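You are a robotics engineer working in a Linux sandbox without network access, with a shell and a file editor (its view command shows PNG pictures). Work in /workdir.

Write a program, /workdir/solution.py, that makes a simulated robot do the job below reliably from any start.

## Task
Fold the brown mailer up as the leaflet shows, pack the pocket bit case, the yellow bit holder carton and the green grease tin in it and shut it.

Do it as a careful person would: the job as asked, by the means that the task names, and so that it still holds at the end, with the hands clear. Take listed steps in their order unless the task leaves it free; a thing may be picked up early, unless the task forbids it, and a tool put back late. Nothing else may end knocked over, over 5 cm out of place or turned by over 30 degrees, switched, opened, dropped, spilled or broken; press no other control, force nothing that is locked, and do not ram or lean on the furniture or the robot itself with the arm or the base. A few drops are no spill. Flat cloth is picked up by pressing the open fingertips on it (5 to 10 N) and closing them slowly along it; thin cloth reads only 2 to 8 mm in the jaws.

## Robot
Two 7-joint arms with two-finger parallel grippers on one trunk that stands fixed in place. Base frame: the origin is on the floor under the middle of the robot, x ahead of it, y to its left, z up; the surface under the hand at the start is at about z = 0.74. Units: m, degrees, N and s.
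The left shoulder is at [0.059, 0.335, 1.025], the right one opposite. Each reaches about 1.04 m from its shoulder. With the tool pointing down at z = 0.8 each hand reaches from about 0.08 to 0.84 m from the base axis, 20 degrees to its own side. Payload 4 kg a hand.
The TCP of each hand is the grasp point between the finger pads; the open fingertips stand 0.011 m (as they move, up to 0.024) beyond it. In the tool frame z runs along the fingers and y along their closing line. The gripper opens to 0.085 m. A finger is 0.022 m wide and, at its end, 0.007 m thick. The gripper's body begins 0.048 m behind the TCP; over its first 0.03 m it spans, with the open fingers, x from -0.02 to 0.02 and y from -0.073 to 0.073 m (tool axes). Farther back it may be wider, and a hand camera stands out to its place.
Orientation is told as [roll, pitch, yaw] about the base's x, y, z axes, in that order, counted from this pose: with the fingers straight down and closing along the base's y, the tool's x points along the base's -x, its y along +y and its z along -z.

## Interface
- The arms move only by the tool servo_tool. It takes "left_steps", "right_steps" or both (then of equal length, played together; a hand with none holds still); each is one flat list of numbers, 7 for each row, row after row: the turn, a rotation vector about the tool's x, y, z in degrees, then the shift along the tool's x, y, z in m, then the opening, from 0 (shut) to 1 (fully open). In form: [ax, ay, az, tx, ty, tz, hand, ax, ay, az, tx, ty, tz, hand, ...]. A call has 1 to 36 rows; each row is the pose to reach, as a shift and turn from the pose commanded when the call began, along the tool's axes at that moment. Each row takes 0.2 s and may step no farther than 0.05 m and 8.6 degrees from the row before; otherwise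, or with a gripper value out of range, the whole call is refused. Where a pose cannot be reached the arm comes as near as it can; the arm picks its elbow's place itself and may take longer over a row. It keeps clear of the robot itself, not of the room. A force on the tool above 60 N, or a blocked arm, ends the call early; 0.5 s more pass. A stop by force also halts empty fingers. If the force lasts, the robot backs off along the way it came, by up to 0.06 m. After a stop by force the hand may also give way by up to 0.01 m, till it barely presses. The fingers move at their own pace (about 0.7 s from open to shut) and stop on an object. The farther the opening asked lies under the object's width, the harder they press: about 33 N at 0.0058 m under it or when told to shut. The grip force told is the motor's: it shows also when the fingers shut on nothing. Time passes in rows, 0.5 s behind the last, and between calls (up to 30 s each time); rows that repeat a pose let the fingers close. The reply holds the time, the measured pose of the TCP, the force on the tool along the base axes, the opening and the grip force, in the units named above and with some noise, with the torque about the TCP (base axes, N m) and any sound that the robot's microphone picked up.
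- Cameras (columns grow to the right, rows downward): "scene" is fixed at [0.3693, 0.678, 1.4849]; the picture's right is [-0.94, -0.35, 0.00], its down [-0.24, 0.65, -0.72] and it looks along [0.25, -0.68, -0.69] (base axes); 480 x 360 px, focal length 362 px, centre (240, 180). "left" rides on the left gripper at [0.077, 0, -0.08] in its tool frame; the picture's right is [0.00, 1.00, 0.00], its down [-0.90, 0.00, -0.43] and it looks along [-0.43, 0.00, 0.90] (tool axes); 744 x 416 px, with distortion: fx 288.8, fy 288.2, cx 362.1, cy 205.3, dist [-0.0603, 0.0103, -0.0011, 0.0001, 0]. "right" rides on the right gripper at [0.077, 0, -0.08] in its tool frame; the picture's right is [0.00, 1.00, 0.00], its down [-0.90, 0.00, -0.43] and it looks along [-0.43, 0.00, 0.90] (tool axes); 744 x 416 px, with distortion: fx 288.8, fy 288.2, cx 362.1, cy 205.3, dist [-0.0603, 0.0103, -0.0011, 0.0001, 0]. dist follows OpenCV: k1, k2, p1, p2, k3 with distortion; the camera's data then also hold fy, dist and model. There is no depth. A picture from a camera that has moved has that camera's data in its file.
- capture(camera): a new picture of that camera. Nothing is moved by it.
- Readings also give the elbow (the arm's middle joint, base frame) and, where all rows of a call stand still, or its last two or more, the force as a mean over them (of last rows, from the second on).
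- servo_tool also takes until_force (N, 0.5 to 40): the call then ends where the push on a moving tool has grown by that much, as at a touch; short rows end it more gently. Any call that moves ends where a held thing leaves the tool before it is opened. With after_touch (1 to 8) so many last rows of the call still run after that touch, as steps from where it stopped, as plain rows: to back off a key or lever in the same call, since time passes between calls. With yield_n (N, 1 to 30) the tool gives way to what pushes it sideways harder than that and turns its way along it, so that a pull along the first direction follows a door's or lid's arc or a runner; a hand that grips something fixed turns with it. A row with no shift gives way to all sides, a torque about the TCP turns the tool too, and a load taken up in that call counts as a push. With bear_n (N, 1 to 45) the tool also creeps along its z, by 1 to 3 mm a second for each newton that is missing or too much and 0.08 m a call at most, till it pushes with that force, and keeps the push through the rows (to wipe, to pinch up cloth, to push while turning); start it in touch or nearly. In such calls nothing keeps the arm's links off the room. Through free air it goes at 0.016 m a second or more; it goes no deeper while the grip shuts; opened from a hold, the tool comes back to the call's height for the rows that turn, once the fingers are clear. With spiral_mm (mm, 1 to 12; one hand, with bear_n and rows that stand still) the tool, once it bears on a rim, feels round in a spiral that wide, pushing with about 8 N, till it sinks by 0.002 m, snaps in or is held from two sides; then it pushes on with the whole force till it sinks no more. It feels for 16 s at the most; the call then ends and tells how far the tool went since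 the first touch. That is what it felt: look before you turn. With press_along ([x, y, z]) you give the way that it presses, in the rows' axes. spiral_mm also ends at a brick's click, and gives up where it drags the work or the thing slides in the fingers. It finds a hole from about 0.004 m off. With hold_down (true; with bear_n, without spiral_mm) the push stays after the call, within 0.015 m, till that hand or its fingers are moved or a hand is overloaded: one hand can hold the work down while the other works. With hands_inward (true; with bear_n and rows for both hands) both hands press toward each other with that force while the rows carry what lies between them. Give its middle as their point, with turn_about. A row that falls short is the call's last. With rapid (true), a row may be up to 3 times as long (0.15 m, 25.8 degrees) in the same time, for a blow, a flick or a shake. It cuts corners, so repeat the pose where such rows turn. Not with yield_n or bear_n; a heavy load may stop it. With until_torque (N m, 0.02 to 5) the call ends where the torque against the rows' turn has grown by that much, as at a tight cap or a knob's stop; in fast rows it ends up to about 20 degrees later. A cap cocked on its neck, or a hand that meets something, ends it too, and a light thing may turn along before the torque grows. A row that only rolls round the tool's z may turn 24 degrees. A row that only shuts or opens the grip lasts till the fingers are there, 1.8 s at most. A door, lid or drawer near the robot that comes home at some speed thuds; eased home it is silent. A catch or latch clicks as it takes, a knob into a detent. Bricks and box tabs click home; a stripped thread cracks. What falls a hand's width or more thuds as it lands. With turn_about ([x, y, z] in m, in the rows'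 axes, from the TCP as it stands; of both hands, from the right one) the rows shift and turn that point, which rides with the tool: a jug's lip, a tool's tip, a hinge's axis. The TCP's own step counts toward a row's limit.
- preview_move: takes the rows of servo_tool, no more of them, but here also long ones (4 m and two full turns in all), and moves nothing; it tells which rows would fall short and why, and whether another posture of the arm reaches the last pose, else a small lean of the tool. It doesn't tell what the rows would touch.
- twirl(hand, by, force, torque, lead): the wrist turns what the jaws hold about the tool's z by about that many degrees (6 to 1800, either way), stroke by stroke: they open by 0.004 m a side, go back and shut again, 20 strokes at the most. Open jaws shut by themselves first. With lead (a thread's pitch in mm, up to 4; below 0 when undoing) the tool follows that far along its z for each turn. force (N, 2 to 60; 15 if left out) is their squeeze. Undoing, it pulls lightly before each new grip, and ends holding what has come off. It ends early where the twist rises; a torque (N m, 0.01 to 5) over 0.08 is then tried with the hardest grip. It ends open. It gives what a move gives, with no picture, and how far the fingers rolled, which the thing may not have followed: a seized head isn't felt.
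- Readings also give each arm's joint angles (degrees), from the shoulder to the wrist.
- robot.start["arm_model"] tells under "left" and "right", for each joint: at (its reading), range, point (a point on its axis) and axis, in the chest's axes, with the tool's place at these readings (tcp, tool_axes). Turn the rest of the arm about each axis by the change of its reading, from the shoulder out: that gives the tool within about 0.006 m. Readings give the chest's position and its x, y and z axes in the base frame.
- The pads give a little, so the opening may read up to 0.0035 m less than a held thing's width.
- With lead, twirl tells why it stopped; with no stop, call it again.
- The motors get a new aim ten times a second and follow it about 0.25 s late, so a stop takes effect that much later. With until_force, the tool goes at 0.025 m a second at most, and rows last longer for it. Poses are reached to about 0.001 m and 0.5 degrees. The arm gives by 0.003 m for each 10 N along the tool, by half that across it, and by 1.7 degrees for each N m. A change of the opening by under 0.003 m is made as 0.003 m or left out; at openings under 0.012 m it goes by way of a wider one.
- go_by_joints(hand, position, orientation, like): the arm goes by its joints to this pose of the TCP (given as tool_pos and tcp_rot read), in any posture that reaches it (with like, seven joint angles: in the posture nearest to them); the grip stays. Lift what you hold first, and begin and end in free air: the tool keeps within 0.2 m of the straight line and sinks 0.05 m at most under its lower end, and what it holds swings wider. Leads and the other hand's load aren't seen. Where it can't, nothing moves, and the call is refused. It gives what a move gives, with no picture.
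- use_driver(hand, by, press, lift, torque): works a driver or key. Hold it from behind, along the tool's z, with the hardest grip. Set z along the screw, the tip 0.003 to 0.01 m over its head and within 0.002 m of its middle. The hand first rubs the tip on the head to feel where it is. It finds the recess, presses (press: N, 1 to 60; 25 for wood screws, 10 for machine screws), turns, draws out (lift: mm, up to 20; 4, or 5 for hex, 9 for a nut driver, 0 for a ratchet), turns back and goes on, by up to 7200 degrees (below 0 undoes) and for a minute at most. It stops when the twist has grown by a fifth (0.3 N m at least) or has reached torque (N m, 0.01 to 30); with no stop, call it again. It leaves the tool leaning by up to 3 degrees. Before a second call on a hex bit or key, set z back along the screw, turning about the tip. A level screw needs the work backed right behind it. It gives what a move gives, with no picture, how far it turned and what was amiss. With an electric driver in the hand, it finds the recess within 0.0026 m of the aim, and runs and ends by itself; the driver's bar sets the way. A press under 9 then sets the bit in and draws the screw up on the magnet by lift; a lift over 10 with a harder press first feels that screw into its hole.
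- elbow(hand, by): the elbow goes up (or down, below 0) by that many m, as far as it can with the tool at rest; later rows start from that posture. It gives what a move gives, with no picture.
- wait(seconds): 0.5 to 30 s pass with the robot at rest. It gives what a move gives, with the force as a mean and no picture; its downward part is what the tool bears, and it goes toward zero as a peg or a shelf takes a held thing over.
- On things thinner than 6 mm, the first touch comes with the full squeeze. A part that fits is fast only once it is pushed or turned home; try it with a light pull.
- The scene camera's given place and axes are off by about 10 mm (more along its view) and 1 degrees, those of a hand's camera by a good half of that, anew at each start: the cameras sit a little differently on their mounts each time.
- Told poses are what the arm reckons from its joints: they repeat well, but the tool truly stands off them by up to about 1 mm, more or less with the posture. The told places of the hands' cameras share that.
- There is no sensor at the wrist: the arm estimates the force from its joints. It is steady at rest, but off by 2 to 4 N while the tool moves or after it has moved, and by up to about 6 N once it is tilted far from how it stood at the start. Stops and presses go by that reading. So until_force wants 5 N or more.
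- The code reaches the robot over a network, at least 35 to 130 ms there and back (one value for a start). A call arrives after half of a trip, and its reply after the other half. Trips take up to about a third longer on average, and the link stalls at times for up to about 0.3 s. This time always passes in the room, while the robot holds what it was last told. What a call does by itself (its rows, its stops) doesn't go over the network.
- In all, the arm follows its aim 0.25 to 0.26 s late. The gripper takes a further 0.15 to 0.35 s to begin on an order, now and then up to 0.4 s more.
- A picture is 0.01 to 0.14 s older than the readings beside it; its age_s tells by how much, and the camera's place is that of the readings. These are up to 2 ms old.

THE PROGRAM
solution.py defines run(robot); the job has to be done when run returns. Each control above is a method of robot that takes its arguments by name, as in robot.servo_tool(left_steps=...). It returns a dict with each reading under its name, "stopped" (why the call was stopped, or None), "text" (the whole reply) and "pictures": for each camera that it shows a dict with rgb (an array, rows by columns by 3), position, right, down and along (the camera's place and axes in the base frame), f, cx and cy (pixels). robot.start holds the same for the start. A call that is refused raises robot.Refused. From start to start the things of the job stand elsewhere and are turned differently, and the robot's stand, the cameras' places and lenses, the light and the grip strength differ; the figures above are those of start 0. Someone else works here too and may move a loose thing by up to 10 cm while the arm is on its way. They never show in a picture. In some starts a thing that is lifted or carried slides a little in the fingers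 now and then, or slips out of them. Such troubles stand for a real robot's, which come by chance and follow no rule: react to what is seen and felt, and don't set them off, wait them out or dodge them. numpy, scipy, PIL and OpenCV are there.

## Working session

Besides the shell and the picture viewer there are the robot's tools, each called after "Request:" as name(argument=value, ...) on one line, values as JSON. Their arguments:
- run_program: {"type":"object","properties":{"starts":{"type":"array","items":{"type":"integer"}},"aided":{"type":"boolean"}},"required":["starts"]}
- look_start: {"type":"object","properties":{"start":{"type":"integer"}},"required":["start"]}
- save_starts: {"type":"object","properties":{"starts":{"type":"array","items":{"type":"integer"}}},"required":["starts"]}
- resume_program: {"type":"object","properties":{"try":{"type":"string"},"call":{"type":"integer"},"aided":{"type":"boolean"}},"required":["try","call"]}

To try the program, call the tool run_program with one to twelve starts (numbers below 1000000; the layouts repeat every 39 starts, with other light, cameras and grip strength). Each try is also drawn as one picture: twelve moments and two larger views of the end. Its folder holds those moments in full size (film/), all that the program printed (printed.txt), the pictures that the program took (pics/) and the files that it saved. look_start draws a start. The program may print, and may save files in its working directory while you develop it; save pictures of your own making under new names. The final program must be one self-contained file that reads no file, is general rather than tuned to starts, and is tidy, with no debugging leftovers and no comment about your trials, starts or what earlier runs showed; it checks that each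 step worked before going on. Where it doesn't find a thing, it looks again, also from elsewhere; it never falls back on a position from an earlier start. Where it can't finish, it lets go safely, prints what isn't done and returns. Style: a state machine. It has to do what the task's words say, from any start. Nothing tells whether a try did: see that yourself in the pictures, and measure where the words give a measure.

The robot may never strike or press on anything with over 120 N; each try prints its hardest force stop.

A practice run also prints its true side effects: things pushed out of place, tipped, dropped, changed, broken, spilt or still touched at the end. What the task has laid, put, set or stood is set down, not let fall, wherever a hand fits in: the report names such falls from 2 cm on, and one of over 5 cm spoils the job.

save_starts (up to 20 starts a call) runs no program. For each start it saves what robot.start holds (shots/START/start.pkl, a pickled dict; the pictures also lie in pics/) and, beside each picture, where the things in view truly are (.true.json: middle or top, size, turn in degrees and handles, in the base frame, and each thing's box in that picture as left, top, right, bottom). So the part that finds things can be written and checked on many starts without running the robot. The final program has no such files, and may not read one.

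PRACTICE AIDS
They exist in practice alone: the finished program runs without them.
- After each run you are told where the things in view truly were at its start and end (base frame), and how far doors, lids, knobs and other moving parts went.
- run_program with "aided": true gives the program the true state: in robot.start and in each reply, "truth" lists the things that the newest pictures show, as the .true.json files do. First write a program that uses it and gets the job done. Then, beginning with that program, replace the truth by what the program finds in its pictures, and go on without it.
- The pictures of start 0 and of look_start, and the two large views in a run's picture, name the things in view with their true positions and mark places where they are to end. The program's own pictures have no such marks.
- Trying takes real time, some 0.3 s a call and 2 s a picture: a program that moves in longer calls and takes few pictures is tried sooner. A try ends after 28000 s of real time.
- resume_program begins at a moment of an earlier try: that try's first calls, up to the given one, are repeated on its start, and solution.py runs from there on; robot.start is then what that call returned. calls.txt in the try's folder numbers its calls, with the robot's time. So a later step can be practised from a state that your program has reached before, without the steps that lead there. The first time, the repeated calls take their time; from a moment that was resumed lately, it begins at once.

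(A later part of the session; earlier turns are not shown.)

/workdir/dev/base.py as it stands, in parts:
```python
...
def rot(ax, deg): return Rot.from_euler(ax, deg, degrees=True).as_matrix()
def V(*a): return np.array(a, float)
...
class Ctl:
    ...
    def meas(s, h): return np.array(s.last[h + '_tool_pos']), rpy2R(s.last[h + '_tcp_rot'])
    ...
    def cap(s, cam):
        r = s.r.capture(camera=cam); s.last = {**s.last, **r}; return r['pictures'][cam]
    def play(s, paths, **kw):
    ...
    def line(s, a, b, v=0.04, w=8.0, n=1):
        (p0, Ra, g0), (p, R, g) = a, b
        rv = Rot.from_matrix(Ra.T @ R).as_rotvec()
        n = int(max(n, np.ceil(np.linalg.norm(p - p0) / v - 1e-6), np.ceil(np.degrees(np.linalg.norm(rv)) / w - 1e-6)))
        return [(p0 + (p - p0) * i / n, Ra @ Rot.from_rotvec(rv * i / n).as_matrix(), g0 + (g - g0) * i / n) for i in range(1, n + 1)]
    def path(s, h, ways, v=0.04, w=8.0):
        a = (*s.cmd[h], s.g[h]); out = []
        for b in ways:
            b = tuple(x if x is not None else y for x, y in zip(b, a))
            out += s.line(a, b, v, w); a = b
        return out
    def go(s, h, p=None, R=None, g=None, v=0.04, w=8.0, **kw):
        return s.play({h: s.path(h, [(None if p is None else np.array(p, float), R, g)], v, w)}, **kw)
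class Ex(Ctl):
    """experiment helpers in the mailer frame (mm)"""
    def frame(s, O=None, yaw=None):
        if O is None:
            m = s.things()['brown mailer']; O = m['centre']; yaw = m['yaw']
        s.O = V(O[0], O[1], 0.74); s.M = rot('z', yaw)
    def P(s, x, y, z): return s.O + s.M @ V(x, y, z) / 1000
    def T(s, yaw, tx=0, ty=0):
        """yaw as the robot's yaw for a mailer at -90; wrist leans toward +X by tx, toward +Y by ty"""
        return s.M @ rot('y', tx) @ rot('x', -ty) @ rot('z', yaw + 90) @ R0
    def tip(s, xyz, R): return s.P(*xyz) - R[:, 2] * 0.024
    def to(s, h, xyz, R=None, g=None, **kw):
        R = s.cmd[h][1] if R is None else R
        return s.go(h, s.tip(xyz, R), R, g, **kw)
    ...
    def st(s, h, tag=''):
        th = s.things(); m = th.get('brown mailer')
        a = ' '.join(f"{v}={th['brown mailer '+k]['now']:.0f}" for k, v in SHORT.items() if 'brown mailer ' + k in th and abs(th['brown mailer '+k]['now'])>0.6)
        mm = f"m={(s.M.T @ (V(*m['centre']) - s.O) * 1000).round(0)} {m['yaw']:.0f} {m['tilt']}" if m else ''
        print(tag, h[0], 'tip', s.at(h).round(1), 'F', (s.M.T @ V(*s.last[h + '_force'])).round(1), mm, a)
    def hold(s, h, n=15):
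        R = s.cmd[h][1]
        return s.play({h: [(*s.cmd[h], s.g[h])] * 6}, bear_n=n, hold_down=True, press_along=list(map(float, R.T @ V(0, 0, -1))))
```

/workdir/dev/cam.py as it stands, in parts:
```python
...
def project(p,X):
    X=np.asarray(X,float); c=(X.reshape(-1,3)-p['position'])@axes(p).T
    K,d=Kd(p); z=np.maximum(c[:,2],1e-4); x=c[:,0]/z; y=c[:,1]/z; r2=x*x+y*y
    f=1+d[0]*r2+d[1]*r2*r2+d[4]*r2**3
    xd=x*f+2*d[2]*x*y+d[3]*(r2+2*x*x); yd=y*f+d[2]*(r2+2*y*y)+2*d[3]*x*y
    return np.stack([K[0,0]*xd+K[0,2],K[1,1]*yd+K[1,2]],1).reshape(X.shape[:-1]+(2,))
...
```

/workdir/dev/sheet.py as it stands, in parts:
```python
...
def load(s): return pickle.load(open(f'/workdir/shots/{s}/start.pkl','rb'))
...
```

Request:
run_program(starts=[22], aided=true)

```text
start 22: the program ran to its end; ended at 28 s after 20 calls; force stops 0; side effects: mailer is still touched; picture: runs/009_start22/film.png
truly, at the start (base frame, m): brown mailer middle [0.541, -0.007, 0.741], turned -106.0 degrees; pocket bit case middle [0.654, 0.299, 0.748], turned 17.0 degrees; brown mailer inside top [0.545, -0.008, 0.743], turned -106.0 degrees; yellow bit holder carton middle [0.497, -0.328, 0.748], turned -71.0 degrees; green grease tin middle [0.611, -0.317, 0.748], turned -60.0 degrees; brown mailer left front ear middle [0.497, 0.127, 0.741], turned to -0.0 degrees (shut 90.0, open 0.0); brown mailer left outer wall middle [0.576, 0.115, 0.741], turned to -0.0 degrees (shut 90.0, open 0.0); brown mailer left wall top middle [0.585, 0.146, 0.741], turned to -0.0 degrees (shut 90.0, open 0.0); brown mailer left inner wall middle [0.593, 0.177, 0.741], turned to -0.0 degrees (shut 90.0, open 0.0); brown mailer left back ear middle [0.649, 0.084,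 0.741], turned to 0.0 degrees (shut 90.0, open 0.0); brown mailer front wall middle [0.464, 0.015, 0.741], turned to 0.0 degrees (shut 90.0, open 0.0); brown mailer back wall middle [0.619, -0.029, 0.741], turned to -0.0 degrees (shut 90.0, open 0.0); brown mailer left lid wing middle [0.724, 0.053, 0.741], turned to 0.0 degrees (shut 90.0, open 0.0); brown mailer right inner wall middle [0.489, -0.191, 0.741], turned to -0.0 degrees (shut 90.0, open 0.0); brown mailer right wall top middle [0.497, -0.161, 0.741], turned to -0.0 degrees (shut 90.0, open 0.0); brown mailer lid middle [0.694, -0.051, 0.741], turned to -0.0 degrees (shut 90.0, open 0.0)
truly, at the end (base frame, m): brown mailer middle [0.543, -0.007, 0.741], turned -107.0 degrees; pocket bit case middle [0.654, 0.299, 0.748], turned 17.0 degrees; brown mailer inside top [0.547, -0.008, 0.743], turned -107.0 degrees; yellow bit holder carton middle [0.497, -0.328, 0.748], turned -71.0 degrees; green grease tin middle [0.611, -0.317, 0.748], turned -60.0 degrees; brown mailer right outer wall middle [0.507, -0.13, 0.742], turned to 0.0 degrees (shut 90.0, open 0.0); brown mailer right back ear middle [0.585, -0.143, 0.742], turned to 0.0 degrees (shut 90.0, open 0.0); brown mailer right front ear middle [0.434, -0.097, 0.742], turned to 0.0 degrees (shut 90.0, open 0.0); brown mailer right wall top middle [0.497, -0.16, 0.742], turned to -0.0 degrees (shut 90.0, open 0.0); brown mailer front wall middle [0.466, 0.016, 0.742], turned to 1.3 degrees (shut 90.0, open 0.0); brown mailer back wall middle [0.62, -0.03, 0.741], turned to 0.0 degrees (shut 90.0, open 0.0); brown mailer left front ear middle [0.501, 0.128, 0.742], turned to 0.0 degrees (shut 90.0, open 0.0); brown mailer right inner wall middle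 [0.488, -0.191, 0.742], turned to -0.0 degrees (shut 90.0, open 0.0); brown mailer right lid wing middle [0.665, -0.157, 0.742], turned to 0.0 degrees (shut 90.0, open 0.0); brown mailer left outer wall middle [0.58, 0.115, 0.741], turned to -0.0 degrees (shut 90.0, open 0.0); brown mailer lid middle [0.696, -0.053, 0.741], turned to -0.0 degrees (shut 90.0, open 0.0)
truly, parts that move: brown mailer left front ear turns from 90 (shut) to 0 (open) degrees: -0 at the start, -0 to -0 on the way, 0 at the end; brown mailer left outer wall turns from 90 (shut) to 0 (open) degrees: -0 at the start, -0 to -0 on the way, -0 at the end; brown mailer left wall top turns from 90 (shut) to 0 (open) degrees: -0 at the start, -0 to -0 on the way, 0 at the end; brown mailer left inner wall turns from 90 (shut) to 0 (open) degrees: -0 at the start, -0 to -0 on the way, -0 at the end; brown mailer left back ear turns from 90 (shut) to 0 (open) degrees: 0 at the start, 0 to 0 on the way, 0 at the end; brown mailer front wall turns from 90 (shut) to 0 (open) degrees: 0 at the start, 0 to 1.3 on the way, 1.3 at the end; brown mailer back wall turns from 90 (shut) to 0 (open) degrees: -0 at the start, -0 to -0 on the way, 0 at the end; brown mailer left lid wing turns from 90 (shut) to 0 (open) degrees: 0 at the start, 0 to 0 on the way, 0 at the end
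 r tip [50.   0.1  3.6] F [ 5.6 -0.3 14.5] m=[0. 0. 1.] -106 0 
 l tip [ -50.3 -125.7    0.3] F [-0.5  1.  -0.2] m=[0. 0. 1.] -106 0 
-122 l tip [ -50.9 -121.     0. ] F [-0.6  1.2  0.8] m=[0. 0. 1.] -106 0 
-120 l tip [ -50.1 -119.8    0.6] F [-0.3 -0.1  0.4] m=[0. 0. 1.] -106 0 
-119 l tip [ -50.6 -119.1    0.8] F [-0.6 -1.   1. ] m=[-0.  1.  1.] -106 0 
-118 l tip [ -50.9 -118.3    0. ] F [-0.7 -1.2  0.1] m=[-1.  2.  1.] -106 0 
5 l tip [ -50.  -118.9    3.5] F [-0.2  0.1 -0.9] m=[-1.  2.  1.] -107 0 F=1
10 l tip [ -49.4 -117.3    9.6] F [-0.1  1.1  0. ] m=[-1.  2.  1.] -107 0 F=1
20 l tip [ -49.7 -114.8   19.7] F [ 0.4  0.7 -0.2] m=[-1.  2.  1.] -107 0 F=1
30 l tip [ -50.  -110.6   27.9] F [-0.3  1.5  0.3] m=[-1.  2.  1.] -107 0 F=1
45 l tip [ -49.7 -100.8   41. ] F [ 1.3  1.  -1.3] m=[-1.  2.  1.] -107 0 F=1
cap l tip [ -49.7 -100.8   41. ] F [ 1.3  1.  -1.3] m=[-1.  2.  1.] -107 0 F=1
away l tip [ -50.3 -130.7   49.8] F [-1.   0.1  0.6] m=[-1.  2.  1.] -107 0 F=1
cap l tip [ -50.3 -130.7   49.8] F [-1.   0.1  0.6] m=[-1.  2.  1.] -107 0 F=1
```

```bash
cd /workdir; cat dev/base.py > solution.py; cat >> solution.py <<'E'
def run(robot):
    c = Ex(robot); c.frame(); T = c.T
    c.to('left', (-100, -150, 200), T(0), 0.0)
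    c.to('right', (100, 35, 150), T(-120, 0), 0.0)
    c.to('right', (25, 35, 40), T(-180, 10, 20), 0.0)
    c.to('right', (25, 35, 11))
    c.hold('right', 20); c.st('right')
    c.to('left', (25, -126, 100), T(0), 0.0)
    c.to('left', (25, -126, 8))
    c.to('left', (25, -126, 0.3), v=0.002); c.st('left')
    for y in (-121, -119, -118):
        c.to('left', (25, y, 0.3), v=0.001); c.st('left', y)
    for a in (3, 6, 10, 20, 30, 45):
        c.to('left', (25, -117 + a * 0.05 + 57.5 * (1 - np.cos(np.radians(a))), 57.5 * np.sin(np.radians(a))), v=0.002); c.st('left', a)
    c.to('left', (25, -130, 30)); c.st('left', 'away')
    for y in (-100, -90, -80, -70, -63, -130):
        c.to('left', (25, y, 30), v=0.005); c.st('left', y)
    c.cap('right'); c.st('left', 'cap')
    c.last = {**c.last, **robot.wait(seconds=10)}; c.st('left', 'wait')
    for y in (-63, -55, -48, -130):
        c.to('left', (25, y, 45), v=0.005); c.st('left', y)
    c.last = {**c.last, **robot.wait(seconds=10)}; c.st('left', 'wait')
E
```

```text
(no output)
```

Request:
run_program(starts=[22], aided=true)

```text
start 22: the program ran to its end; ended at 68 s after 31 calls; force stops 0; side effects: mailer is still touched; picture: runs/010_start22/film.png
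truly, at the start (base frame, m): brown mailer middle [0.541, -0.007, 0.741], turned -106.0 degrees; pocket bit case middle [0.654, 0.299, 0.748], turned 17.0 degrees; brown mailer inside top [0.545, -0.008, 0.743], turned -106.0 degrees; yellow bit holder carton middle [0.497, -0.328, 0.748], turned -71.0 degrees; green grease tin middle [0.611, -0.317, 0.748], turned -60.0 degrees; brown mailer left front ear middle [0.497, 0.127, 0.741], turned to -0.0 degrees (shut 90.0, open 0.0); brown mailer left outer wall middle [0.576, 0.115, 0.741], turned to -0.0 degrees (shut 90.0, open 0.0); brown mailer left wall top middle [0.585, 0.146, 0.741], turned to -0.0 degrees (shut 90.0, open 0.0); brown mailer left inner wall middle [0.593, 0.177, 0.741], turned to -0.0 degrees (shut 90.0, open 0.0); brown mailer left back ear middle [0.649, 0.084, 0.741], turned to 0.0 degrees (shut 90.0, open 0.0); brown mailer front wall middle [0.464, 0.015, 0.741], turned to 0.0 degrees (shut 90.0, open 0.0); brown mailer back wall middle [0.619, -0.029, 0.741], turned to -0.0 degrees (shut 90.0, open 0.0); brown mailer left lid wing middle [0.724, 0.053, 0.741], turned to 0.0 degrees (shut 90.0, open 0.0); brown mailer right inner wall middle [0.489, -0.191, 0.741], turned to -0.0 degrees (shut 90.0, open 0.0); brown mailer right wall top middle [0.497, -0.161, 0.741], turned to -0.0 degrees (shut 90.0, open 0.0); brown mailer lid middle [0.694, -0.051, 0.741], turned to -0.0 degrees (shut 90.0, open 0.0)
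truly, at the end (base frame, m): brown mailer middle [0.543, -0.006, 0.741], turned -106.0 degrees; pocket bit case middle [0.654, 0.299, 0.748], turned 17.0 degrees; brown mailer inside top [0.547, -0.008, 0.743], turned -106.0 degrees; yellow bit holder carton middle [0.497, -0.328, 0.748], turned -71.0 degrees; green grease tin middle [0.611, -0.317, 0.748], turned -60.0 degrees; brown mailer back wall middle [0.621, -0.028, 0.742], turned to 0.1 degrees (shut 90.0, open 0.0); brown mailer front wall middle [0.466, 0.015, 0.742], turned to 1.2 degrees (shut 90.0, open 0.0); brown mailer right back ear middle [0.587, -0.141, 0.742], turned to 0.0 degrees (shut 90.0, open 0.0); brown mailer right outer wall middle [0.509, -0.129, 0.742], turned to 0.1 degrees (shut 90.0, open 0.0); brown mailer lid middle [0.697, -0.05, 0.742], turned to 0.0 degrees (shut 90.0, open 0.0); brown mailer right front ear middle [0.435, -0.098, 0.742], turned to -0.0 degrees (shut 90.0, open 0.0); brown mailer right wall top middle [0.5, -0.16, 0.742], turned to -0.0 degrees (shut 90.0, open 0.0); brown mailer right lid wing middle [0.668, -0.154, 0.742], turned to 0.0 degrees (shut 90.0, open 0.0); brown mailer left back ear middle [0.651, 0.085, 0.742], turned to 0.0 degrees (shut 90.0, open 0.0); brown mailer left outer wall middle [0.578, 0.116, 0.742], turned to 0.1 degrees (shut 90.0, open 0.0); brown mailer left front ear middle [0.499, 0.128, 0.742], turned to -0.0 degrees (shut 90.0, open 0.0)
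truly, parts that move: brown mailer left front ear turns from 90 (shut) to 0 (open) degrees: -0 at the start, -0 to -0 on the way, -0 at the end; brown mailer left outer wall turns from 90 (shut) to 0 (open) degrees: -0 at the start, -0 to 0.1 on the way, 0.1 at the end; brown mailer left wall top turns from 90 (shut) to 0 (open) degrees: -0 at the start, -0 to -0 on the way, -0 at the end; brown mailer left inner wall turns from 90 (shut) to 0 (open) degrees: -0 at the start, -0 to -0 on the way, -0 at the end; brown mailer left back ear turns from 90 (shut) to 0 (open) degrees: 0 at the start, 0 to 0 on the way, 0 at the end; brown mailer front wall turns from 90 (shut) to 0 (open) degrees: 0 at the start, 0 to 1.8 on the way, 1.2 at the end; brown mailer back wall turns from 90 (shut) to 0 (open) degrees: -0 at the start, -0 to 0.8 on the way, 0.1 at the end; brown mailer left lid wing turns from 90 (shut) to 0 (open) degrees: 0 at the start, 0 to 0 on the way, 0 at the end
 r tip [24.7 36.1  5.8] F [ 5.8 -3.9 20.3] m=[0. 0. 1.] -106 0 
 l tip [  25.3 -126.8    0.5] F [-1.1 -0.4 -1.2] m=[0. 0. 1.] -106 0 
-121 l tip [  25.1 -121.8    0.8] F [-0.9 -0.7 -0.4] m=[0. 0. 1.] -106 0 
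-119 l tip [ 2.520e+01 -1.199e+02  1.000e-01] F [-1.7 -2.6 -0.8] m=[0. 0. 1.] -106 0 
-118 l tip [  25.6 -119.6    0.2] F [-1.  -4.  -0.9] m=[-0.  1.  2.] -106 0 
3 l tip [  25.5 -118.6    2.7] F [-1.1 -4.9 -1.9] m=[-0.  1.  2.] -106 0 F=2
6 l tip [  25.5 -118.5    4.5] F [-1.5 -5.8 -1.8] m=[-1.  2.  2.] -106 1 F=2 B=1
10 l tip [  25.3 -115.5    9.8] F [-0.2 -0.4 -0.1] m=[-1.  2.  1.] -106 0 F=1
20 l tip [  25.7 -112.6   20.5] F [-0.6 -0.7 -0.2] m=[-1.  2.  1.] -106 0 F=1
30 l tip [  25.4 -107.6   28.9] F [-0.1  0.4  0.6] m=[-1.  2.  1.] -106 0 F=1
45 l tip [ 25.5 -98.7  40.4] F [ 0.4  0.8 -0.6] m=[-1.  2.  1.] -106 0 F=1
away l tip [  25.3 -129.8   30.3] F [ 0.   1.4 -1.3] m=[-1.  2.  1.] -106 0 F=1
-100 l tip [  26.1 -100.1   30.3] F [-0.   0.1 -0.3] m=[-1.  2.  1.] -106 0 F=1
-90 l tip [ 25.4 -90.1  29.6] F [-0.2 -0.6 -0.6] m=[-1.  2.  1.] -106 0 F=1
-80 l tip [ 25.2 -79.7  30.2] F [ 0.3  0.6 -1.1] m=[-1.  2.  1.] -106 0 F=1
-70 l tip [ 25.6 -70.3  30.1] F [ 0.1 -0.4 -0.9] m=[-1.  2.  1.] -106 0 F=1
-63 l tip [ 24.9 -63.5  29.8] F [ 0.7  0.6 -2. ] m=[-1.  2.  1.] -106 0 F=1
-130 l tip [  25.4 -130.3   29.6] F [-1.   0.9 -0.2] m=[-1.  2.  1.] -106 0 F=1
cap l tip [  25.4 -130.3   29.6] F [-1.   0.9 -0.2] m=[-1.  2.  1.] -106 0 F=1
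wait l tip [  25.3 -130.    29.7] F [-0.9  0.9 -0.3] m=[-1.  2.  1.] -106 0 F=1
-63 l tip [ 25.2 -63.   45.1] F [-0.7 -1.1 -1.3] m=[-1.  2.  1.] -106 0 F=1
-55 l tip [ 25.6 -55.   44.8] F [ 0.   0.  -1.2] m=[-1.  2.  1.] -106 0 F=1
-48 l tip [ 25.1 -47.9  45.3] F [ 0.7  1.1 -1.4] m=[-1.  2.  1.] -106 0 F=1
-130 l tip [  24.9 -129.9   45.3] F [ 0.2  0.4 -1.5] m=[-1.  2.  1.] -106 0 F=1
wait l tip [  24.8 -129.9   45. ] F [ 0.3  0.4 -1.5] m=[-2.  2.  1.] -106 0 F=1
```

```bash
cd /workdir; cat >> dev/base.py <<'E'
    def tos(s, h, pts, R=None, g=None, v=0.04, w=8.0, **kw):
        R = s.cmd[h][1] if R is None else R
        return s.play({h: s.path(h, [(s.tip(p, R), R, g) for p in pts], v, w)}, **kw)
    def wait(s, t): s.last = {**s.last, **s.r.wait(seconds=t)}
E
cat dev/base.py > solution.py; cat >> solution.py <<'E'
def run(robot):
    c = Ex(robot); c.frame(); T = c.T
    c.to('left', (-100, -150, 200), T(0), 0.0)
    c.to('right', (100, 35, 150), T(-120, 0), 0.0)
    c.to('right', (25, -15, 40), T(-180, 10, 30), 0.0)
    c.to('right', (25, -15, 12))
    c.hold('right', 30); c.st('right')
    c.to('left', (25, -126, 100), T(0), 0.0)
    c.to('left', (25, -126, 8))
    c.to('left', (25, -126, 0.3), v=0.002); c.st('left')
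    c.to('left', (25, -115, 0.0), v=0.002); c.st('left')
    for a in (3, 6, 10, 15, 20, 30, 45):
        c.to('left', (25, -115 + a * 0.05 + 57.5 * (1 - np.cos(np.radians(a))), 57.5 * np.sin(np.radians(a))), v=0.004); c.st('left', a)
    c.to('left', (25, -130, 30)); c.st('left', 'away')
    for y in (-100, -90, -80, -70, -63, -130):
        c.to('left', (25, y, 30), v=0.005); c.st('left', y)
    c.cap('right'); c.st('left', 'cap')
    c.wait(10); c.st('left', 'wait')
E
```

```text
(no output)
```

Request:
run_program(starts=[22], aided=true)

```text
start 22: the program ran to its end; ended at 46 s after 25 calls; force stops 0; side effects: mailer is still touched; picture: runs/011_start22/film.png
truly, at the start (base frame, m): brown mailer middle [0.541, -0.007, 0.741], turned -106.0 degrees; pocket bit case middle [0.654, 0.299, 0.748], turned 17.0 degrees; brown mailer inside top [0.545, -0.008, 0.743], turned -106.0 degrees; yellow bit holder carton middle [0.497, -0.328, 0.748], turned -71.0 degrees; green grease tin middle [0.611, -0.317, 0.748], turned -60.0 degrees; brown mailer left front ear middle [0.497, 0.127, 0.741], turned to -0.0 degrees (shut 90.0, open 0.0); brown mailer left outer wall middle [0.576, 0.115, 0.741], turned to -0.0 degrees (shut 90.0, open 0.0); brown mailer left wall top middle [0.585, 0.146, 0.741], turned to -0.0 degrees (shut 90.0, open 0.0); brown mailer left inner wall middle [0.593, 0.177, 0.741], turned to -0.0 degrees (shut 90.0, open 0.0); brown mailer left back ear middle [0.649, 0.084, 0.741], turned to 0.0 degrees (shut 90.0, open 0.0); brown mailer front wall middle [0.464, 0.015, 0.741], turned to 0.0 degrees (shut 90.0, open 0.0); brown mailer back wall middle [0.619, -0.029, 0.741], turned to -0.0 degrees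 (shut 90.0, open 0.0); brown mailer left lid wing middle [0.724, 0.053, 0.741], turned to 0.0 degrees (shut 90.0, open 0.0); brown mailer right inner wall middle [0.489, -0.191, 0.741], turned to -0.0 degrees (shut 90.0, open 0.0); brown mailer right wall top middle [0.497, -0.161, 0.741], turned to -0.0 degrees (shut 90.0, open 0.0); brown mailer lid middle [0.694, -0.051, 0.741], turned to -0.0 degrees (shut 90.0, open 0.0)
truly, at the end (base frame, m): brown mailer middle [0.544, -0.006, 0.741], turned -106.0 degrees; pocket bit case middle [0.654, 0.299, 0.748], turned 17.0 degrees; brown mailer inside top [0.547, -0.008, 0.743], turned -106.0 degrees; yellow bit holder carton middle [0.497, -0.328, 0.748], turned -71.0 degrees; green grease tin middle [0.611, -0.317, 0.748], turned -60.0 degrees; brown mailer front wall middle [0.466, 0.015, 0.742], turned to 1.2 degrees (shut 90.0, open 0.0); brown mailer back wall middle [0.621, -0.028, 0.741], turned to 0.0 degrees (shut 90.0, open 0.0); brown mailer right outer wall middle [0.509, -0.129, 0.742], turned to 0.1 degrees (shut 90.0, open 0.0); brown mailer right front ear middle [0.436, -0.098, 0.742], turned to 0.0 degrees (shut 90.0, open 0.0); brown mailer right back ear middle [0.588, -0.141, 0.742], turned to 0.0 degrees (shut 90.0, open 0.0); brown mailer right wall top middle [0.5, -0.16, 0.742], turned to -0.0 degrees (shut 90.0, open 0.0); brown mailer left outer wall middle [0.578, 0.116, 0.742], turned to 0.0 degrees (shut 90.0, open 0.0); brown mailer left front ear middle [0.499, 0.128, 0.742], turned to 0.0 degrees (shut 90.0, open 0.0); brown mailer right inner wall middle [0.492, -0.191, 0.742], turned to -0.0 degrees (shut 90.0, open 0.0); brown mailer lid middle [0.697, -0.05, 0.741], turned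 to -0.0 degrees (shut 90.0, open 0.0); brown mailer left back ear middle [0.652, 0.085, 0.742], turned to 0.0 degrees (shut 90.0, open 0.0)
truly, parts that move: brown mailer left front ear turns from 90 (shut) to 0 (open) degrees: -0 at the start, -0 to -0 on the way, 0 at the end; brown mailer left outer wall turns from 90 (shut) to 0 (open) degrees: -0 at the start, -0 to -0 on the way, 0 at the end; brown mailer left wall top turns from 90 (shut) to 0 (open) degrees: -0 at the start, -0 to -0 on the way, -0 at the end; brown mailer left inner wall turns from 90 (shut) to 0 (open) degrees: -0 at the start, -0 to -0 on the way, -0 at the end; brown mailer left back ear turns from 90 (shut) to 0 (open) degrees: 0 at the start, 0 to 0 on the way, 0 at the end; brown mailer front wall turns from 90 (shut) to 0 (open) degrees: 0 at the start, 0 to 3.2 on the way, 1.2 at the end; brown mailer back wall turns from 90 (shut) to 0 (open) degrees: -0 at the start, -0 to -0 on the way, 0 at the end; brown mailer left lid wing turns from 90 (shut) to 0 (open) degrees: 0 at the start, 0 to 0 on the way, 0 at the end
 r tip [ 25.1 -14.8   7.6] F [ 9.1 -4.6 29.9] m=[0. 0. 1.] -106 0 
 l tip [  24.8 -125.5    0. ] F [-1.3 -0.1 -0.5] m=[0. 0. 1.] -106 0 
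 l tip [ 2.480e+01 -1.181e+02  1.000e-01] F [-0.9 -7.3  0.3] m=[-1.  2.  1.] -106 0 
3 l tip [  25.2 -118.     1.6] F [-0.5 -6.  -1.4] m=[-1.  2.  1.] -106 0 F=1
6 l tip [  25.2 -117.9    4.6] F [-0.2 -5.6 -1.2] m=[-1.  2.  1.] -106 0 F=3
10 l tip [  25.8 -113.1   10. ] F [ 0.8 -0.8 -0.5] m=[-1.  2.  1.] -106 0 F=1
15 l tip [  24.6 -111.6   15. ] F [0.9 0.2 0.3] m=[-1.  2.  1.] -106 0 F=1
20 l tip [  25.3 -109.6   20.2] F [ 0.6 -0.4 -0.5] m=[-1.  2.  1.] -106 0 F=1
30 l tip [  25.3 -105.3   29.2] F [ 1.3 -0.4 -0.5] m=[-1.  2.  1.] -106 0 F=1
45 l tip [ 25.2 -95.1  41.1] F [0.1 0.2 0. ] m=[-1.  2.  1.] -106 0 F=1
away l tip [  24.8 -130.2   30.4] F [-0.8 -0.1 -1.1] m=[-1.  2.  1.] -106 0 F=1
-100 l tip [ 25.  -99.4  29.9] F [-0.5  0.4  0.4] m=[-1.  2.  1.] -106 0 F=1
-90 l tip [ 25.7 -89.6  30.2] F [-0.7  0.5 -0.9] m=[-1.  2.  1.] -106 0 F=1
-80 l tip [ 25.  -80.1  30.1] F [-0.5  0.4 -1. ] m=[-1.  2.  1.] -106 0 F=1
-70 l tip [ 25.4 -69.6  29.7] F [-0.6  0.3 -1.5] m=[-1.  2.  1.] -106 0 F=1
-63 l tip [ 24.8 -62.5  29.6] F [-0.  -0.2 -0.6] m=[-1.  2.  1.] -106 0 F=1
-130 l tip [  25.1 -129.5   30.4] F [-0.9  0.  -0.2] m=[-1.  3.  1.] -106 0 F=1
cap l tip [  25.1 -129.5   30.4] F [-0.9  0.  -0.2] m=[-1.  3.  1.] -106 0 F=1
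wait l tip [  25.  -129.7   30.2] F [-0.7 -0.  -0.3] m=[-2.  3.  1.] -106 0 F=1
```

```bash
cd /workdir; cat dev/base.py > solution.py; cat >> solution.py <<'E'
def run(robot):
    c = Ex(robot); c.frame(); T = c.T
    c.to('left', (-100, -150, 200), T(0), 0.0)
    c.to('right', (100, 35, 150), T(-120, 0), 0.0)
    c.to('right', (25, 20, 40), T(-180, 10, 35), 0.0)
    c.to('right', (25, 20, 12))
    c.hold('right', 30); c.st('right')
    c.to('left', (25, -126, 100), T(0, 0, -4), 0.0)
    c.to('left', (25, -126, 8))
    c.to('left', (25, -126, 0.5), v=0.002); c.st('left')
    c.tos('left', [(25, -115, 0.5), (25, -113, 3), (25, -111, 12)], v=0.012); c.st('left', 'quick')
    c.to('left', (25, -130, 20)); c.st('left', 'away')
    c.frame()
    # inner pad face of the outer finger
    for tilt in (6, 15):
        R = T(90, 0, -tilt)
        s = np.sign((c.M.T @ R[:, 1])[1])
        def pad(xyz): return c.P(*xyz) - R @ V(0, -s * 0.0425, 0.011)
        def rep(tag):
            p, Q = c.meas('left'); print('   pad', (c.M.T @ (p + Q @ V(0, -s * c.last['left_width'] / 2, 0.011) - c.O) * 1000).round(1), end=' '); c.st('left', tag)
        h = 4.3 * np.sin(np.radians(tilt))
        c.go('left', pad((25, -125, 60)), R, 1.0)
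        c.go('left', pad((25, -115, 8))); c.go('left', pad((25, -115, h - 0.3)), v=0.002); rep('down')
        c.go('left', pad((25, -104, h - 0.3)), v=0.003); rep('push')
        for y, z in ((-103, 4), (-102, 8), (-101, 12), (-98, 20)):
            c.go('left', pad((25, y, z)), v=0.004); rep(z)
        c.go('left', pad((25, -125, 20))); rep('away')
        c.frame()
E
```

```text
(no output)
```

Request:
run_program(starts=[22], aided=true)

```text
start 22: the program ran to its end; ended at 40 s after 28 calls; force stops 0; side effects: mailer is still touched; picture: runs/012_start22/film.png
truly, at the start (base frame, m): brown mailer middle [0.541, -0.007, 0.741], turned -106.0 degrees; pocket bit case middle [0.654, 0.299, 0.748], turned 17.0 degrees; brown mailer inside top [0.545, -0.008, 0.743], turned -106.0 degrees; yellow bit holder carton middle [0.497, -0.328, 0.748], turned -71.0 degrees; green grease tin middle [0.611, -0.317, 0.748], turned -60.0 degrees; brown mailer left front ear middle [0.497, 0.127, 0.741], turned to -0.0 degrees (shut 90.0, open 0.0); brown mailer left outer wall middle [0.576, 0.115, 0.741], turned to -0.0 degrees (shut 90.0, open 0.0); brown mailer left wall top middle [0.585, 0.146, 0.741], turned to -0.0 degrees (shut 90.0, open 0.0); brown mailer left inner wall middle [0.593, 0.177, 0.741], turned to -0.0 degrees (shut 90.0, open 0.0); brown mailer left back ear middle [0.649, 0.084, 0.741], turned to 0.0 degrees (shut 90.0, open 0.0); brown mailer front wall middle [0.464, 0.015, 0.741], turned to 0.0 degrees (shut 90.0, open 0.0); brown mailer back wall middle [0.619, -0.029, 0.741], turned to -0.0 degrees (shut 90.0, open 0.0); brown mailer left lid wing middle [0.724, 0.053, 0.741], turned to 0.0 degrees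 (shut 90.0, open 0.0); brown mailer right inner wall middle [0.489, -0.191, 0.741], turned to -0.0 degrees (shut 90.0, open 0.0); brown mailer right wall top middle [0.497, -0.161, 0.741], turned to -0.0 degrees (shut 90.0, open 0.0); brown mailer lid middle [0.694, -0.051, 0.741], turned to -0.0 degrees (shut 90.0, open 0.0)
truly, at the end (base frame, m): brown mailer middle [0.548, -0.006, 0.741], turned -106.0 degrees; pocket bit case middle [0.654, 0.299, 0.748], turned 17.0 degrees; brown mailer inside top [0.551, -0.008, 0.743], turned -106.0 degrees; yellow bit holder carton middle [0.497, -0.328, 0.748], turned -71.0 degrees; green grease tin middle [0.611, -0.317, 0.748], turned -60.0 degrees; brown mailer front wall middle [0.47, 0.016, 0.742], turned to 0.0 degrees (shut 90.0, open 0.0); brown mailer back wall middle [0.625, -0.029, 0.742], turned to 0.0 degrees (shut 90.0, open 0.0); brown mailer right front ear middle [0.439, -0.097, 0.742], turned to 0.0 degrees (shut 90.0, open 0.0); brown mailer right back ear middle [0.591, -0.141, 0.742], turned to 0.0 degrees (shut 90.0, open 0.0); brown mailer right outer wall middle [0.512, -0.129, 0.742], turned to 0.0 degrees (shut 90.0, open 0.0); brown mailer lid middle [0.701, -0.051, 0.742], turned to -0.0 degrees (shut 90.0, open 0.0); brown mailer right wall top middle [0.503, -0.16, 0.742], turned to -0.0 degrees (shut 90.0, open 0.0); brown mailer left front ear middle [0.504, 0.128, 0.742], turned to 0.0 degrees (shut 90.0, open 0.0); brown mailer right lid wing middle [0.671, -0.155, 0.742], turned to 0.0 degrees (shut 90.0, open 0.0); brown mailer left back ear middle [0.656, 0.084, 0.742], turned to 0.0 degrees (shut 90.0, open 0.0); brown mailer left outer wall middle [0.583, 0.116, 0.742], turned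 to 0.0 degrees (shut 90.0, open 0.0)
truly, parts that move: brown mailer left front ear turns from 90 (shut) to 0 (open) degrees: -0 at the start, -0 to -0 on the way, 0 at the end; brown mailer left outer wall turns from 90 (shut) to 0 (open) degrees: -0 at the start, -0 to -0 on the way, 0 at the end; brown mailer left wall top turns from 90 (shut) to 0 (open) degrees: -0 at the start, -0 to -0 on the way, -0 at the end; brown mailer left inner wall turns from 90 (shut) to 0 (open) degrees: -0 at the start, -0 to -0 on the way, -0 at the end; brown mailer left back ear turns from 90 (shut) to 0 (open) degrees: 0 at the start, 0 to 0 on the way, 0 at the end; brown mailer front wall turns from 90 (shut) to 0 (open) degrees: 0 at the start, 0 to 9.4 on the way, 0 at the end; brown mailer back wall turns from 90 (shut) to 0 (open) degrees: -0 at the start, -0 to -0 on the way, 0 at the end; brown mailer left lid wing turns from 90 (shut) to 0 (open) degrees: 0 at the start, 0 to 0 on the way, 0 at the end
 r tip [25.3 20.5  8.4] F [10.6 -4.9 30.4] m=[0. 0. 1.] -106 0 
 l tip [  25.1 -125.4    1.1] F [-0.7  0.5  1.2] m=[0. 0. 1.] -106 0 
quick l tip [  25.7 -110.6   11.9] F [ 0.5 -1.2 -1.8] m=[-1.  3.  1.] -106 0 
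away l tip [  24.9 -129.5   20.1] F [ 1.   0.2 -1.7] m=[-1.  3.  1.] -106 0 
   pad [  25.  -114.9    0.5] down l tip [ 25.1 -71.3  -8.2] F [ 0.2 -1.2  0.3] m=[0. 0. 1.] -106 0 
   pad [  25.6 -108.5    0.2] push l tip [ 25.8 -65.   -8.9] F [-0.7 -6.7  1.3] m=[0. 0. 1.] -106 0 
   pad [  25.5 -108.3    1.8] 4 l tip [ 25.7 -64.9  -7.4] F [-0.5 -7.6 -2. ] m=[0. 0. 1.] -106 0 F=2
   pad [  25.3 -108.     5.5] 8 l tip [ 25.5 -64.3  -3.6] F [-0.4 -7.1 -3.4] m=[0. 0. 1.] -106 0 F=6
   pad [  25.4 -107.3    9.2] 12 l tip [ 25.6 -63.7   0.1] F [ 0.2 -7.6 -4.4] m=[-0.  1.  1.] -106 0 F=9
   pad [ 25.3 -97.4  19.6] 20 l tip [ 25.5 -54.   10.9] F [ 1.5  1.2 -0.3] m=[-1.  2.  1.] -106 0 
   pad [  25.3 -124.9   20.6] away l tip [ 25.5 -81.5  12. ] F [-1.2  0.7 -0.4] m=[-1.  2.  1.] -106 0 
   pad [  25.5 -114.9    1. ] down l tip [ 25.6 -70.5  -0.6] F [-1.7  0.4 -0.6] m=[0. 0. 1.] -106 0 
   pad [  25.8 -107.9    1.1] push l tip [ 26.  -63.5  -1. ] F [-0.6 -6.2  0.9] m=[0. 0. 1.] -106 0 
   pad [  26.  -107.9    1.9] 4 l tip [ 26.1 -63.5  -0.1] F [-0.1 -7.4 -1.9] m=[0. 0. 1.] -106 0 F=1
   pad [  25.8 -107.7    5.2] 8 l tip [ 25.9 -63.3   3.1] F [-0.3 -7.6 -1.6] m=[0. 0. 1.] -106 0 F=4
   pad [  25.7 -107.5    8.9] 12 l tip [ 25.9 -62.9   6.8] F [ 0.1 -7.7 -1.8] m=[0. 0. 1.] -106 0 F=8
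   pad [ 24.8 -98.3  19.5] 20 l tip [ 25.  -54.1  17.8] F [-1.2  0.1 -3.1] m=[-2.  2.  1.] -106 0 
   pad [  24.7 -124.6   20. ] away l tip [ 24.9 -80.4  18.5] F [-1.7  1.7 -0.1] m=[-2.  2.  1.] -106 0
```

```bash
cd /workdir
python3 - <<'E'
import sys,pickle,glob,json; sys.path.insert(0,'dev')
from cam import *
# table front edge x and leaflet per start (rough)
for s in range(39):
    d=pickle.load(open(f'shots/{s}/start.pkl','rb')); p=d['pictures']['right']
    xs=np.arange(0.2,0.6,0.002); y=p['position'][1]
    X=np.stack([xs,xs*0+y+0.0,xs*0+0.74],1); uv=project(p,X).round().astype(int); ok=(uv[:,1]>=0)&(uv[:,1]<416)
    c=p['rgb'][uv[ok,1],uv[ok,0]].astype(float); g=(c[:,1]-(c[:,0]+c[:,2])/2)/c.sum(1)
    print(s,round(xs[ok][np.argmax(g>0.035)],3),end='; ')
E
cat dev/base.py > solution.py; cat >> solution.py <<'E'
def run(robot):
    c = Ex(robot); c.frame(); T = c.T
    c.to('left', (-200, -100, 200), T(0), 1.0)
    c.to('right', (100, 0, 150), T(-20, 0), 1.0)
    c.to('right', (0, 0, 0), T(-20, 0), 1.0)
    c.to('right', (0, 0, -15), v=0.001, until_force=6); c.st('right')
    p, R = c.cmd['right']
    path = c.path('right', [(p + V(-0.03, 0, 0), rot('z', 16) @ R, None)], 0.005, 2)
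    c.play({'right': path}, bear_n=10); c.st('right', 'drag')
    p, R = c.cmd['right']
    path = c.path('right', [(p + V(-0.07, 0, 0), R, None)], 0.01, 2)
    c.play({'right': path}, bear_n=10); c.st('right', 'drag')
    c.go('right', c.cmd['right'][0] + V(0, 0, 0.1)); c.st('right'); c.cap('right'); c.cap('left'); c.cap('scene')
E
```

```text
0 0.46; 1 0.406; 2 0.406; 3 0.46; 4 0.404; 5 0.412; 6 0.4; 7 0.406; 8 0.4; 9 0.458; 10 0.458; 11 0.4; 12 0.454; 13 0.46; 14 0.46; 15 0.354; 16 0.402; 17 0.456; 18 0.404; 19 0.45; 20 0.41; 21 0.408; 22 0.406; 23 0.418; 24 0.454; 25 0.3; 26 0.398; 27 0.314; 28 0.458; 29 0.404; 30 0.406; 31 0.456; 32 0.414; 33 0.404; 34 0.404; 35 0.404; 36 0.41; 37 0.458; 38 0.448; 
```

Request:
run_program(starts=[22], aided=true)

```text
start 22: the program ran to its end; ended at 14 s after 10 calls; force stops 0; side effects: none; picture: runs/013_start22/film.png
truly, at the start (base frame, m): brown mailer middle [0.541, -0.007, 0.741], turned -106.0 degrees; pocket bit case middle [0.654, 0.299, 0.748], turned 17.0 degrees; brown mailer inside top [0.545, -0.008, 0.743], turned -106.0 degrees; yellow bit holder carton middle [0.497, -0.328, 0.748], turned -71.0 degrees; green grease tin middle [0.611, -0.317, 0.748], turned -60.0 degrees; brown mailer left front ear middle [0.497, 0.127, 0.741], turned to -0.0 degrees (shut 90.0, open 0.0); brown mailer left outer wall middle [0.576, 0.115, 0.741], turned to -0.0 degrees (shut 90.0, open 0.0); brown mailer left wall top middle [0.585, 0.146, 0.741], turned to -0.0 degrees (shut 90.0, open 0.0); brown mailer left inner wall middle [0.593, 0.177, 0.741], turned to -0.0 degrees (shut 90.0, open 0.0); brown mailer left back ear middle [0.649, 0.084, 0.741], turned to 0.0 degrees (shut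 90.0, open 0.0); brown mailer front wall middle [0.464, 0.015, 0.741], turned to 0.0 degrees (shut 90.0, open 0.0); brown mailer back wall middle [0.619, -0.029, 0.741], turned to -0.0 degrees (shut 90.0, open 0.0); brown mailer left lid wing middle [0.724, 0.053, 0.741], turned to 0.0 degrees (shut 90.0, open 0.0); brown mailer right inner wall middle [0.489, -0.191, 0.741], turned to -0.0 degrees (shut 90.0, open 0.0); brown mailer right wall top middle [0.497, -0.161, 0.741], turned to -0.0 degrees (shut 90.0, open 0.0); brown mailer lid middle [0.694, -0.051, 0.741], turned to -0.0 degrees (shut 90.0, open 0.0)
truly, at the end (base frame, m): brown mailer middle [0.455, -0.004, 0.742], turned -96.0 degrees; pocket bit case middle [0.654, 0.299, 0.748], turned 17.0 degrees; brown mailer inside top [0.459, -0.004, 0.743], turned -96.0 degrees; yellow bit holder carton middle [0.497, -0.328, 0.748], turned -71.0 degrees; green grease tin middle [0.611, -0.317, 0.748], turned -60.0 degrees; brown mailer front wall middle [0.376, 0.005, 0.742], turned to 0.1 degrees (shut 90.0, open 0.0); brown mailer back wall middle [0.536, -0.012, 0.742], turned to 0.0 degrees (shut 90.0, open 0.0); brown mailer right outer wall middle [0.442, -0.13, 0.742], turned to 0.0 degrees (shut 90.0, open 0.0); brown mailer right front ear middle [0.364, -0.112, 0.742], turned to 0.0 degrees (shut 90.0, open 0.0); brown mailer left outer wall middle [0.469, 0.123, 0.742], turned to 0.0 degrees (shut 90.0, open 0.0); brown mailer left front ear middle [0.389, 0.122, 0.742], turned to 0.0 degrees (shut 90.0, open 0.0); brown mailer right back ear middle [0.521, -0.129, 0.742], turned to 0.0 degrees (shut 90.0, open 0.0); brown mailer left back ear middle [0.546, 0.105, 0.742], turned to 0.0 degrees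 (shut 90.0, open 0.0); brown mailer right wall top middle [0.438, -0.162, 0.742], turned to -0.0 degrees (shut 90.0, open 0.0); brown mailer left wall top middle [0.472, 0.155, 0.742], turned to -0.0 degrees (shut 90.0, open 0.0); brown mailer lid middle [0.614, -0.021, 0.742], turned to -0.0 degrees (shut 90.0, open 0.0)
truly, parts that move: brown mailer left front ear turns from 90 (shut) to 0 (open) degrees: -0 at the start, -0 to -0 on the way, 0 at the end; brown mailer left outer wall turns from 90 (shut) to 0 (open) degrees: -0 at the start, -0 to -0 on the way, 0 at the end; brown mailer left wall top turns from 90 (shut) to 0 (open) degrees: -0 at the start, -0 to -0 on the way, -0 at the end; brown mailer left inner wall turns from 90 (shut) to 0 (open) degrees: -0 at the start, -0 to -0 on the way, -0 at the end; brown mailer left back ear turns from 90 (shut) to 0 (open) degrees: 0 at the start, 0 to 0 on the way, 0 at the end; brown mailer front wall turns from 90 (shut) to 0 (open) degrees: 0 at the start, 0 to 0.1 on the way, 0.1 at the end; brown mailer back wall turns from 90 (shut) to 0 (open) degrees: -0 at the start, -0 to -0 on the way, 0 at the end; brown mailer left lid wing turns from 90 (shut) to 0 (open) degrees: 0 at the start, 0 to 0 on the way, 0 at the end
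STOP stopped in row 14 (right hand): the force on the tool changed by as mu []
 r tip [ -0.2  -0.1 -10.2] F [0.8 1.8 3.1] m=[0. 0. 1.] -106 0 
drag r tip [  6.4 -25.  -11.4] F [ 1.7  5.1 10.5] m=[  4. -20.   1.] -98 0 
drag r tip [ 25.9 -92.4 -12.5] F [-2.9  4.2 10.1] m=[ 19. -82.   1.] -96 0 
STOP stopped in row 3 (right hand): the held thing left the tool; the comma []
 r tip [ 27.7 -95.6  50.2] F [ 1.7  0.3 -1. ] m=[ 21. -83.   2.] -96 0
```

```bash
cd /workdir
cat dev/base.py > solution.py; cat >> solution.py <<'E'
def run(robot):
    c = Ex(robot); c.frame(); T = c.T
    c.to('right', (100, 10, 150), T(-120, 0), 0.0)
    c.to('right', (40, 10, 40), T(-180, 20, 25), 0.0)
    c.to('right', (40, 10, 12))
    c.hold('right', 30); c.st('right'); c.frame()
    c.to('left', (-40, -140, 100), T(0, 0, -45), 0.0)
    c.to('left', (-40, -140, -40)); c.to('left', (-40, -90, -40)); c.st('left')
    for z in (-30, -25, -20, -15, -10, -5, 0, -30, 0, 10, -30):
        c.to('left', (-40, -90, z), v=0.005); c.st('left', z)
    c.to('left', (-40, -90, 10), v=0.005)
    for y in (-80, -70, -60, -100):
        c.to('left', (-40, y, 12), v=0.005); c.st('left', y)
    c.to('left', (-40, -100, 25), T(0), v=0.01); c.st('left')
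    for y in (-90, -80, -70, -63, -110):
        c.to('left', (-40, y, 25), v=0.005); c.st('left', y)
    c.wait(10); c.st('left', 'wait')
    c.to('left', (-40, -110, 35))
    for y in (-63, -55, -48, -40, -110):
        c.to('left', (-40, y, 35), v=0.005); c.st('left', y)
    c.wait(10); c.st('left', 'wait')
    c.cap('scene')
E
```

```text
(no output)
```

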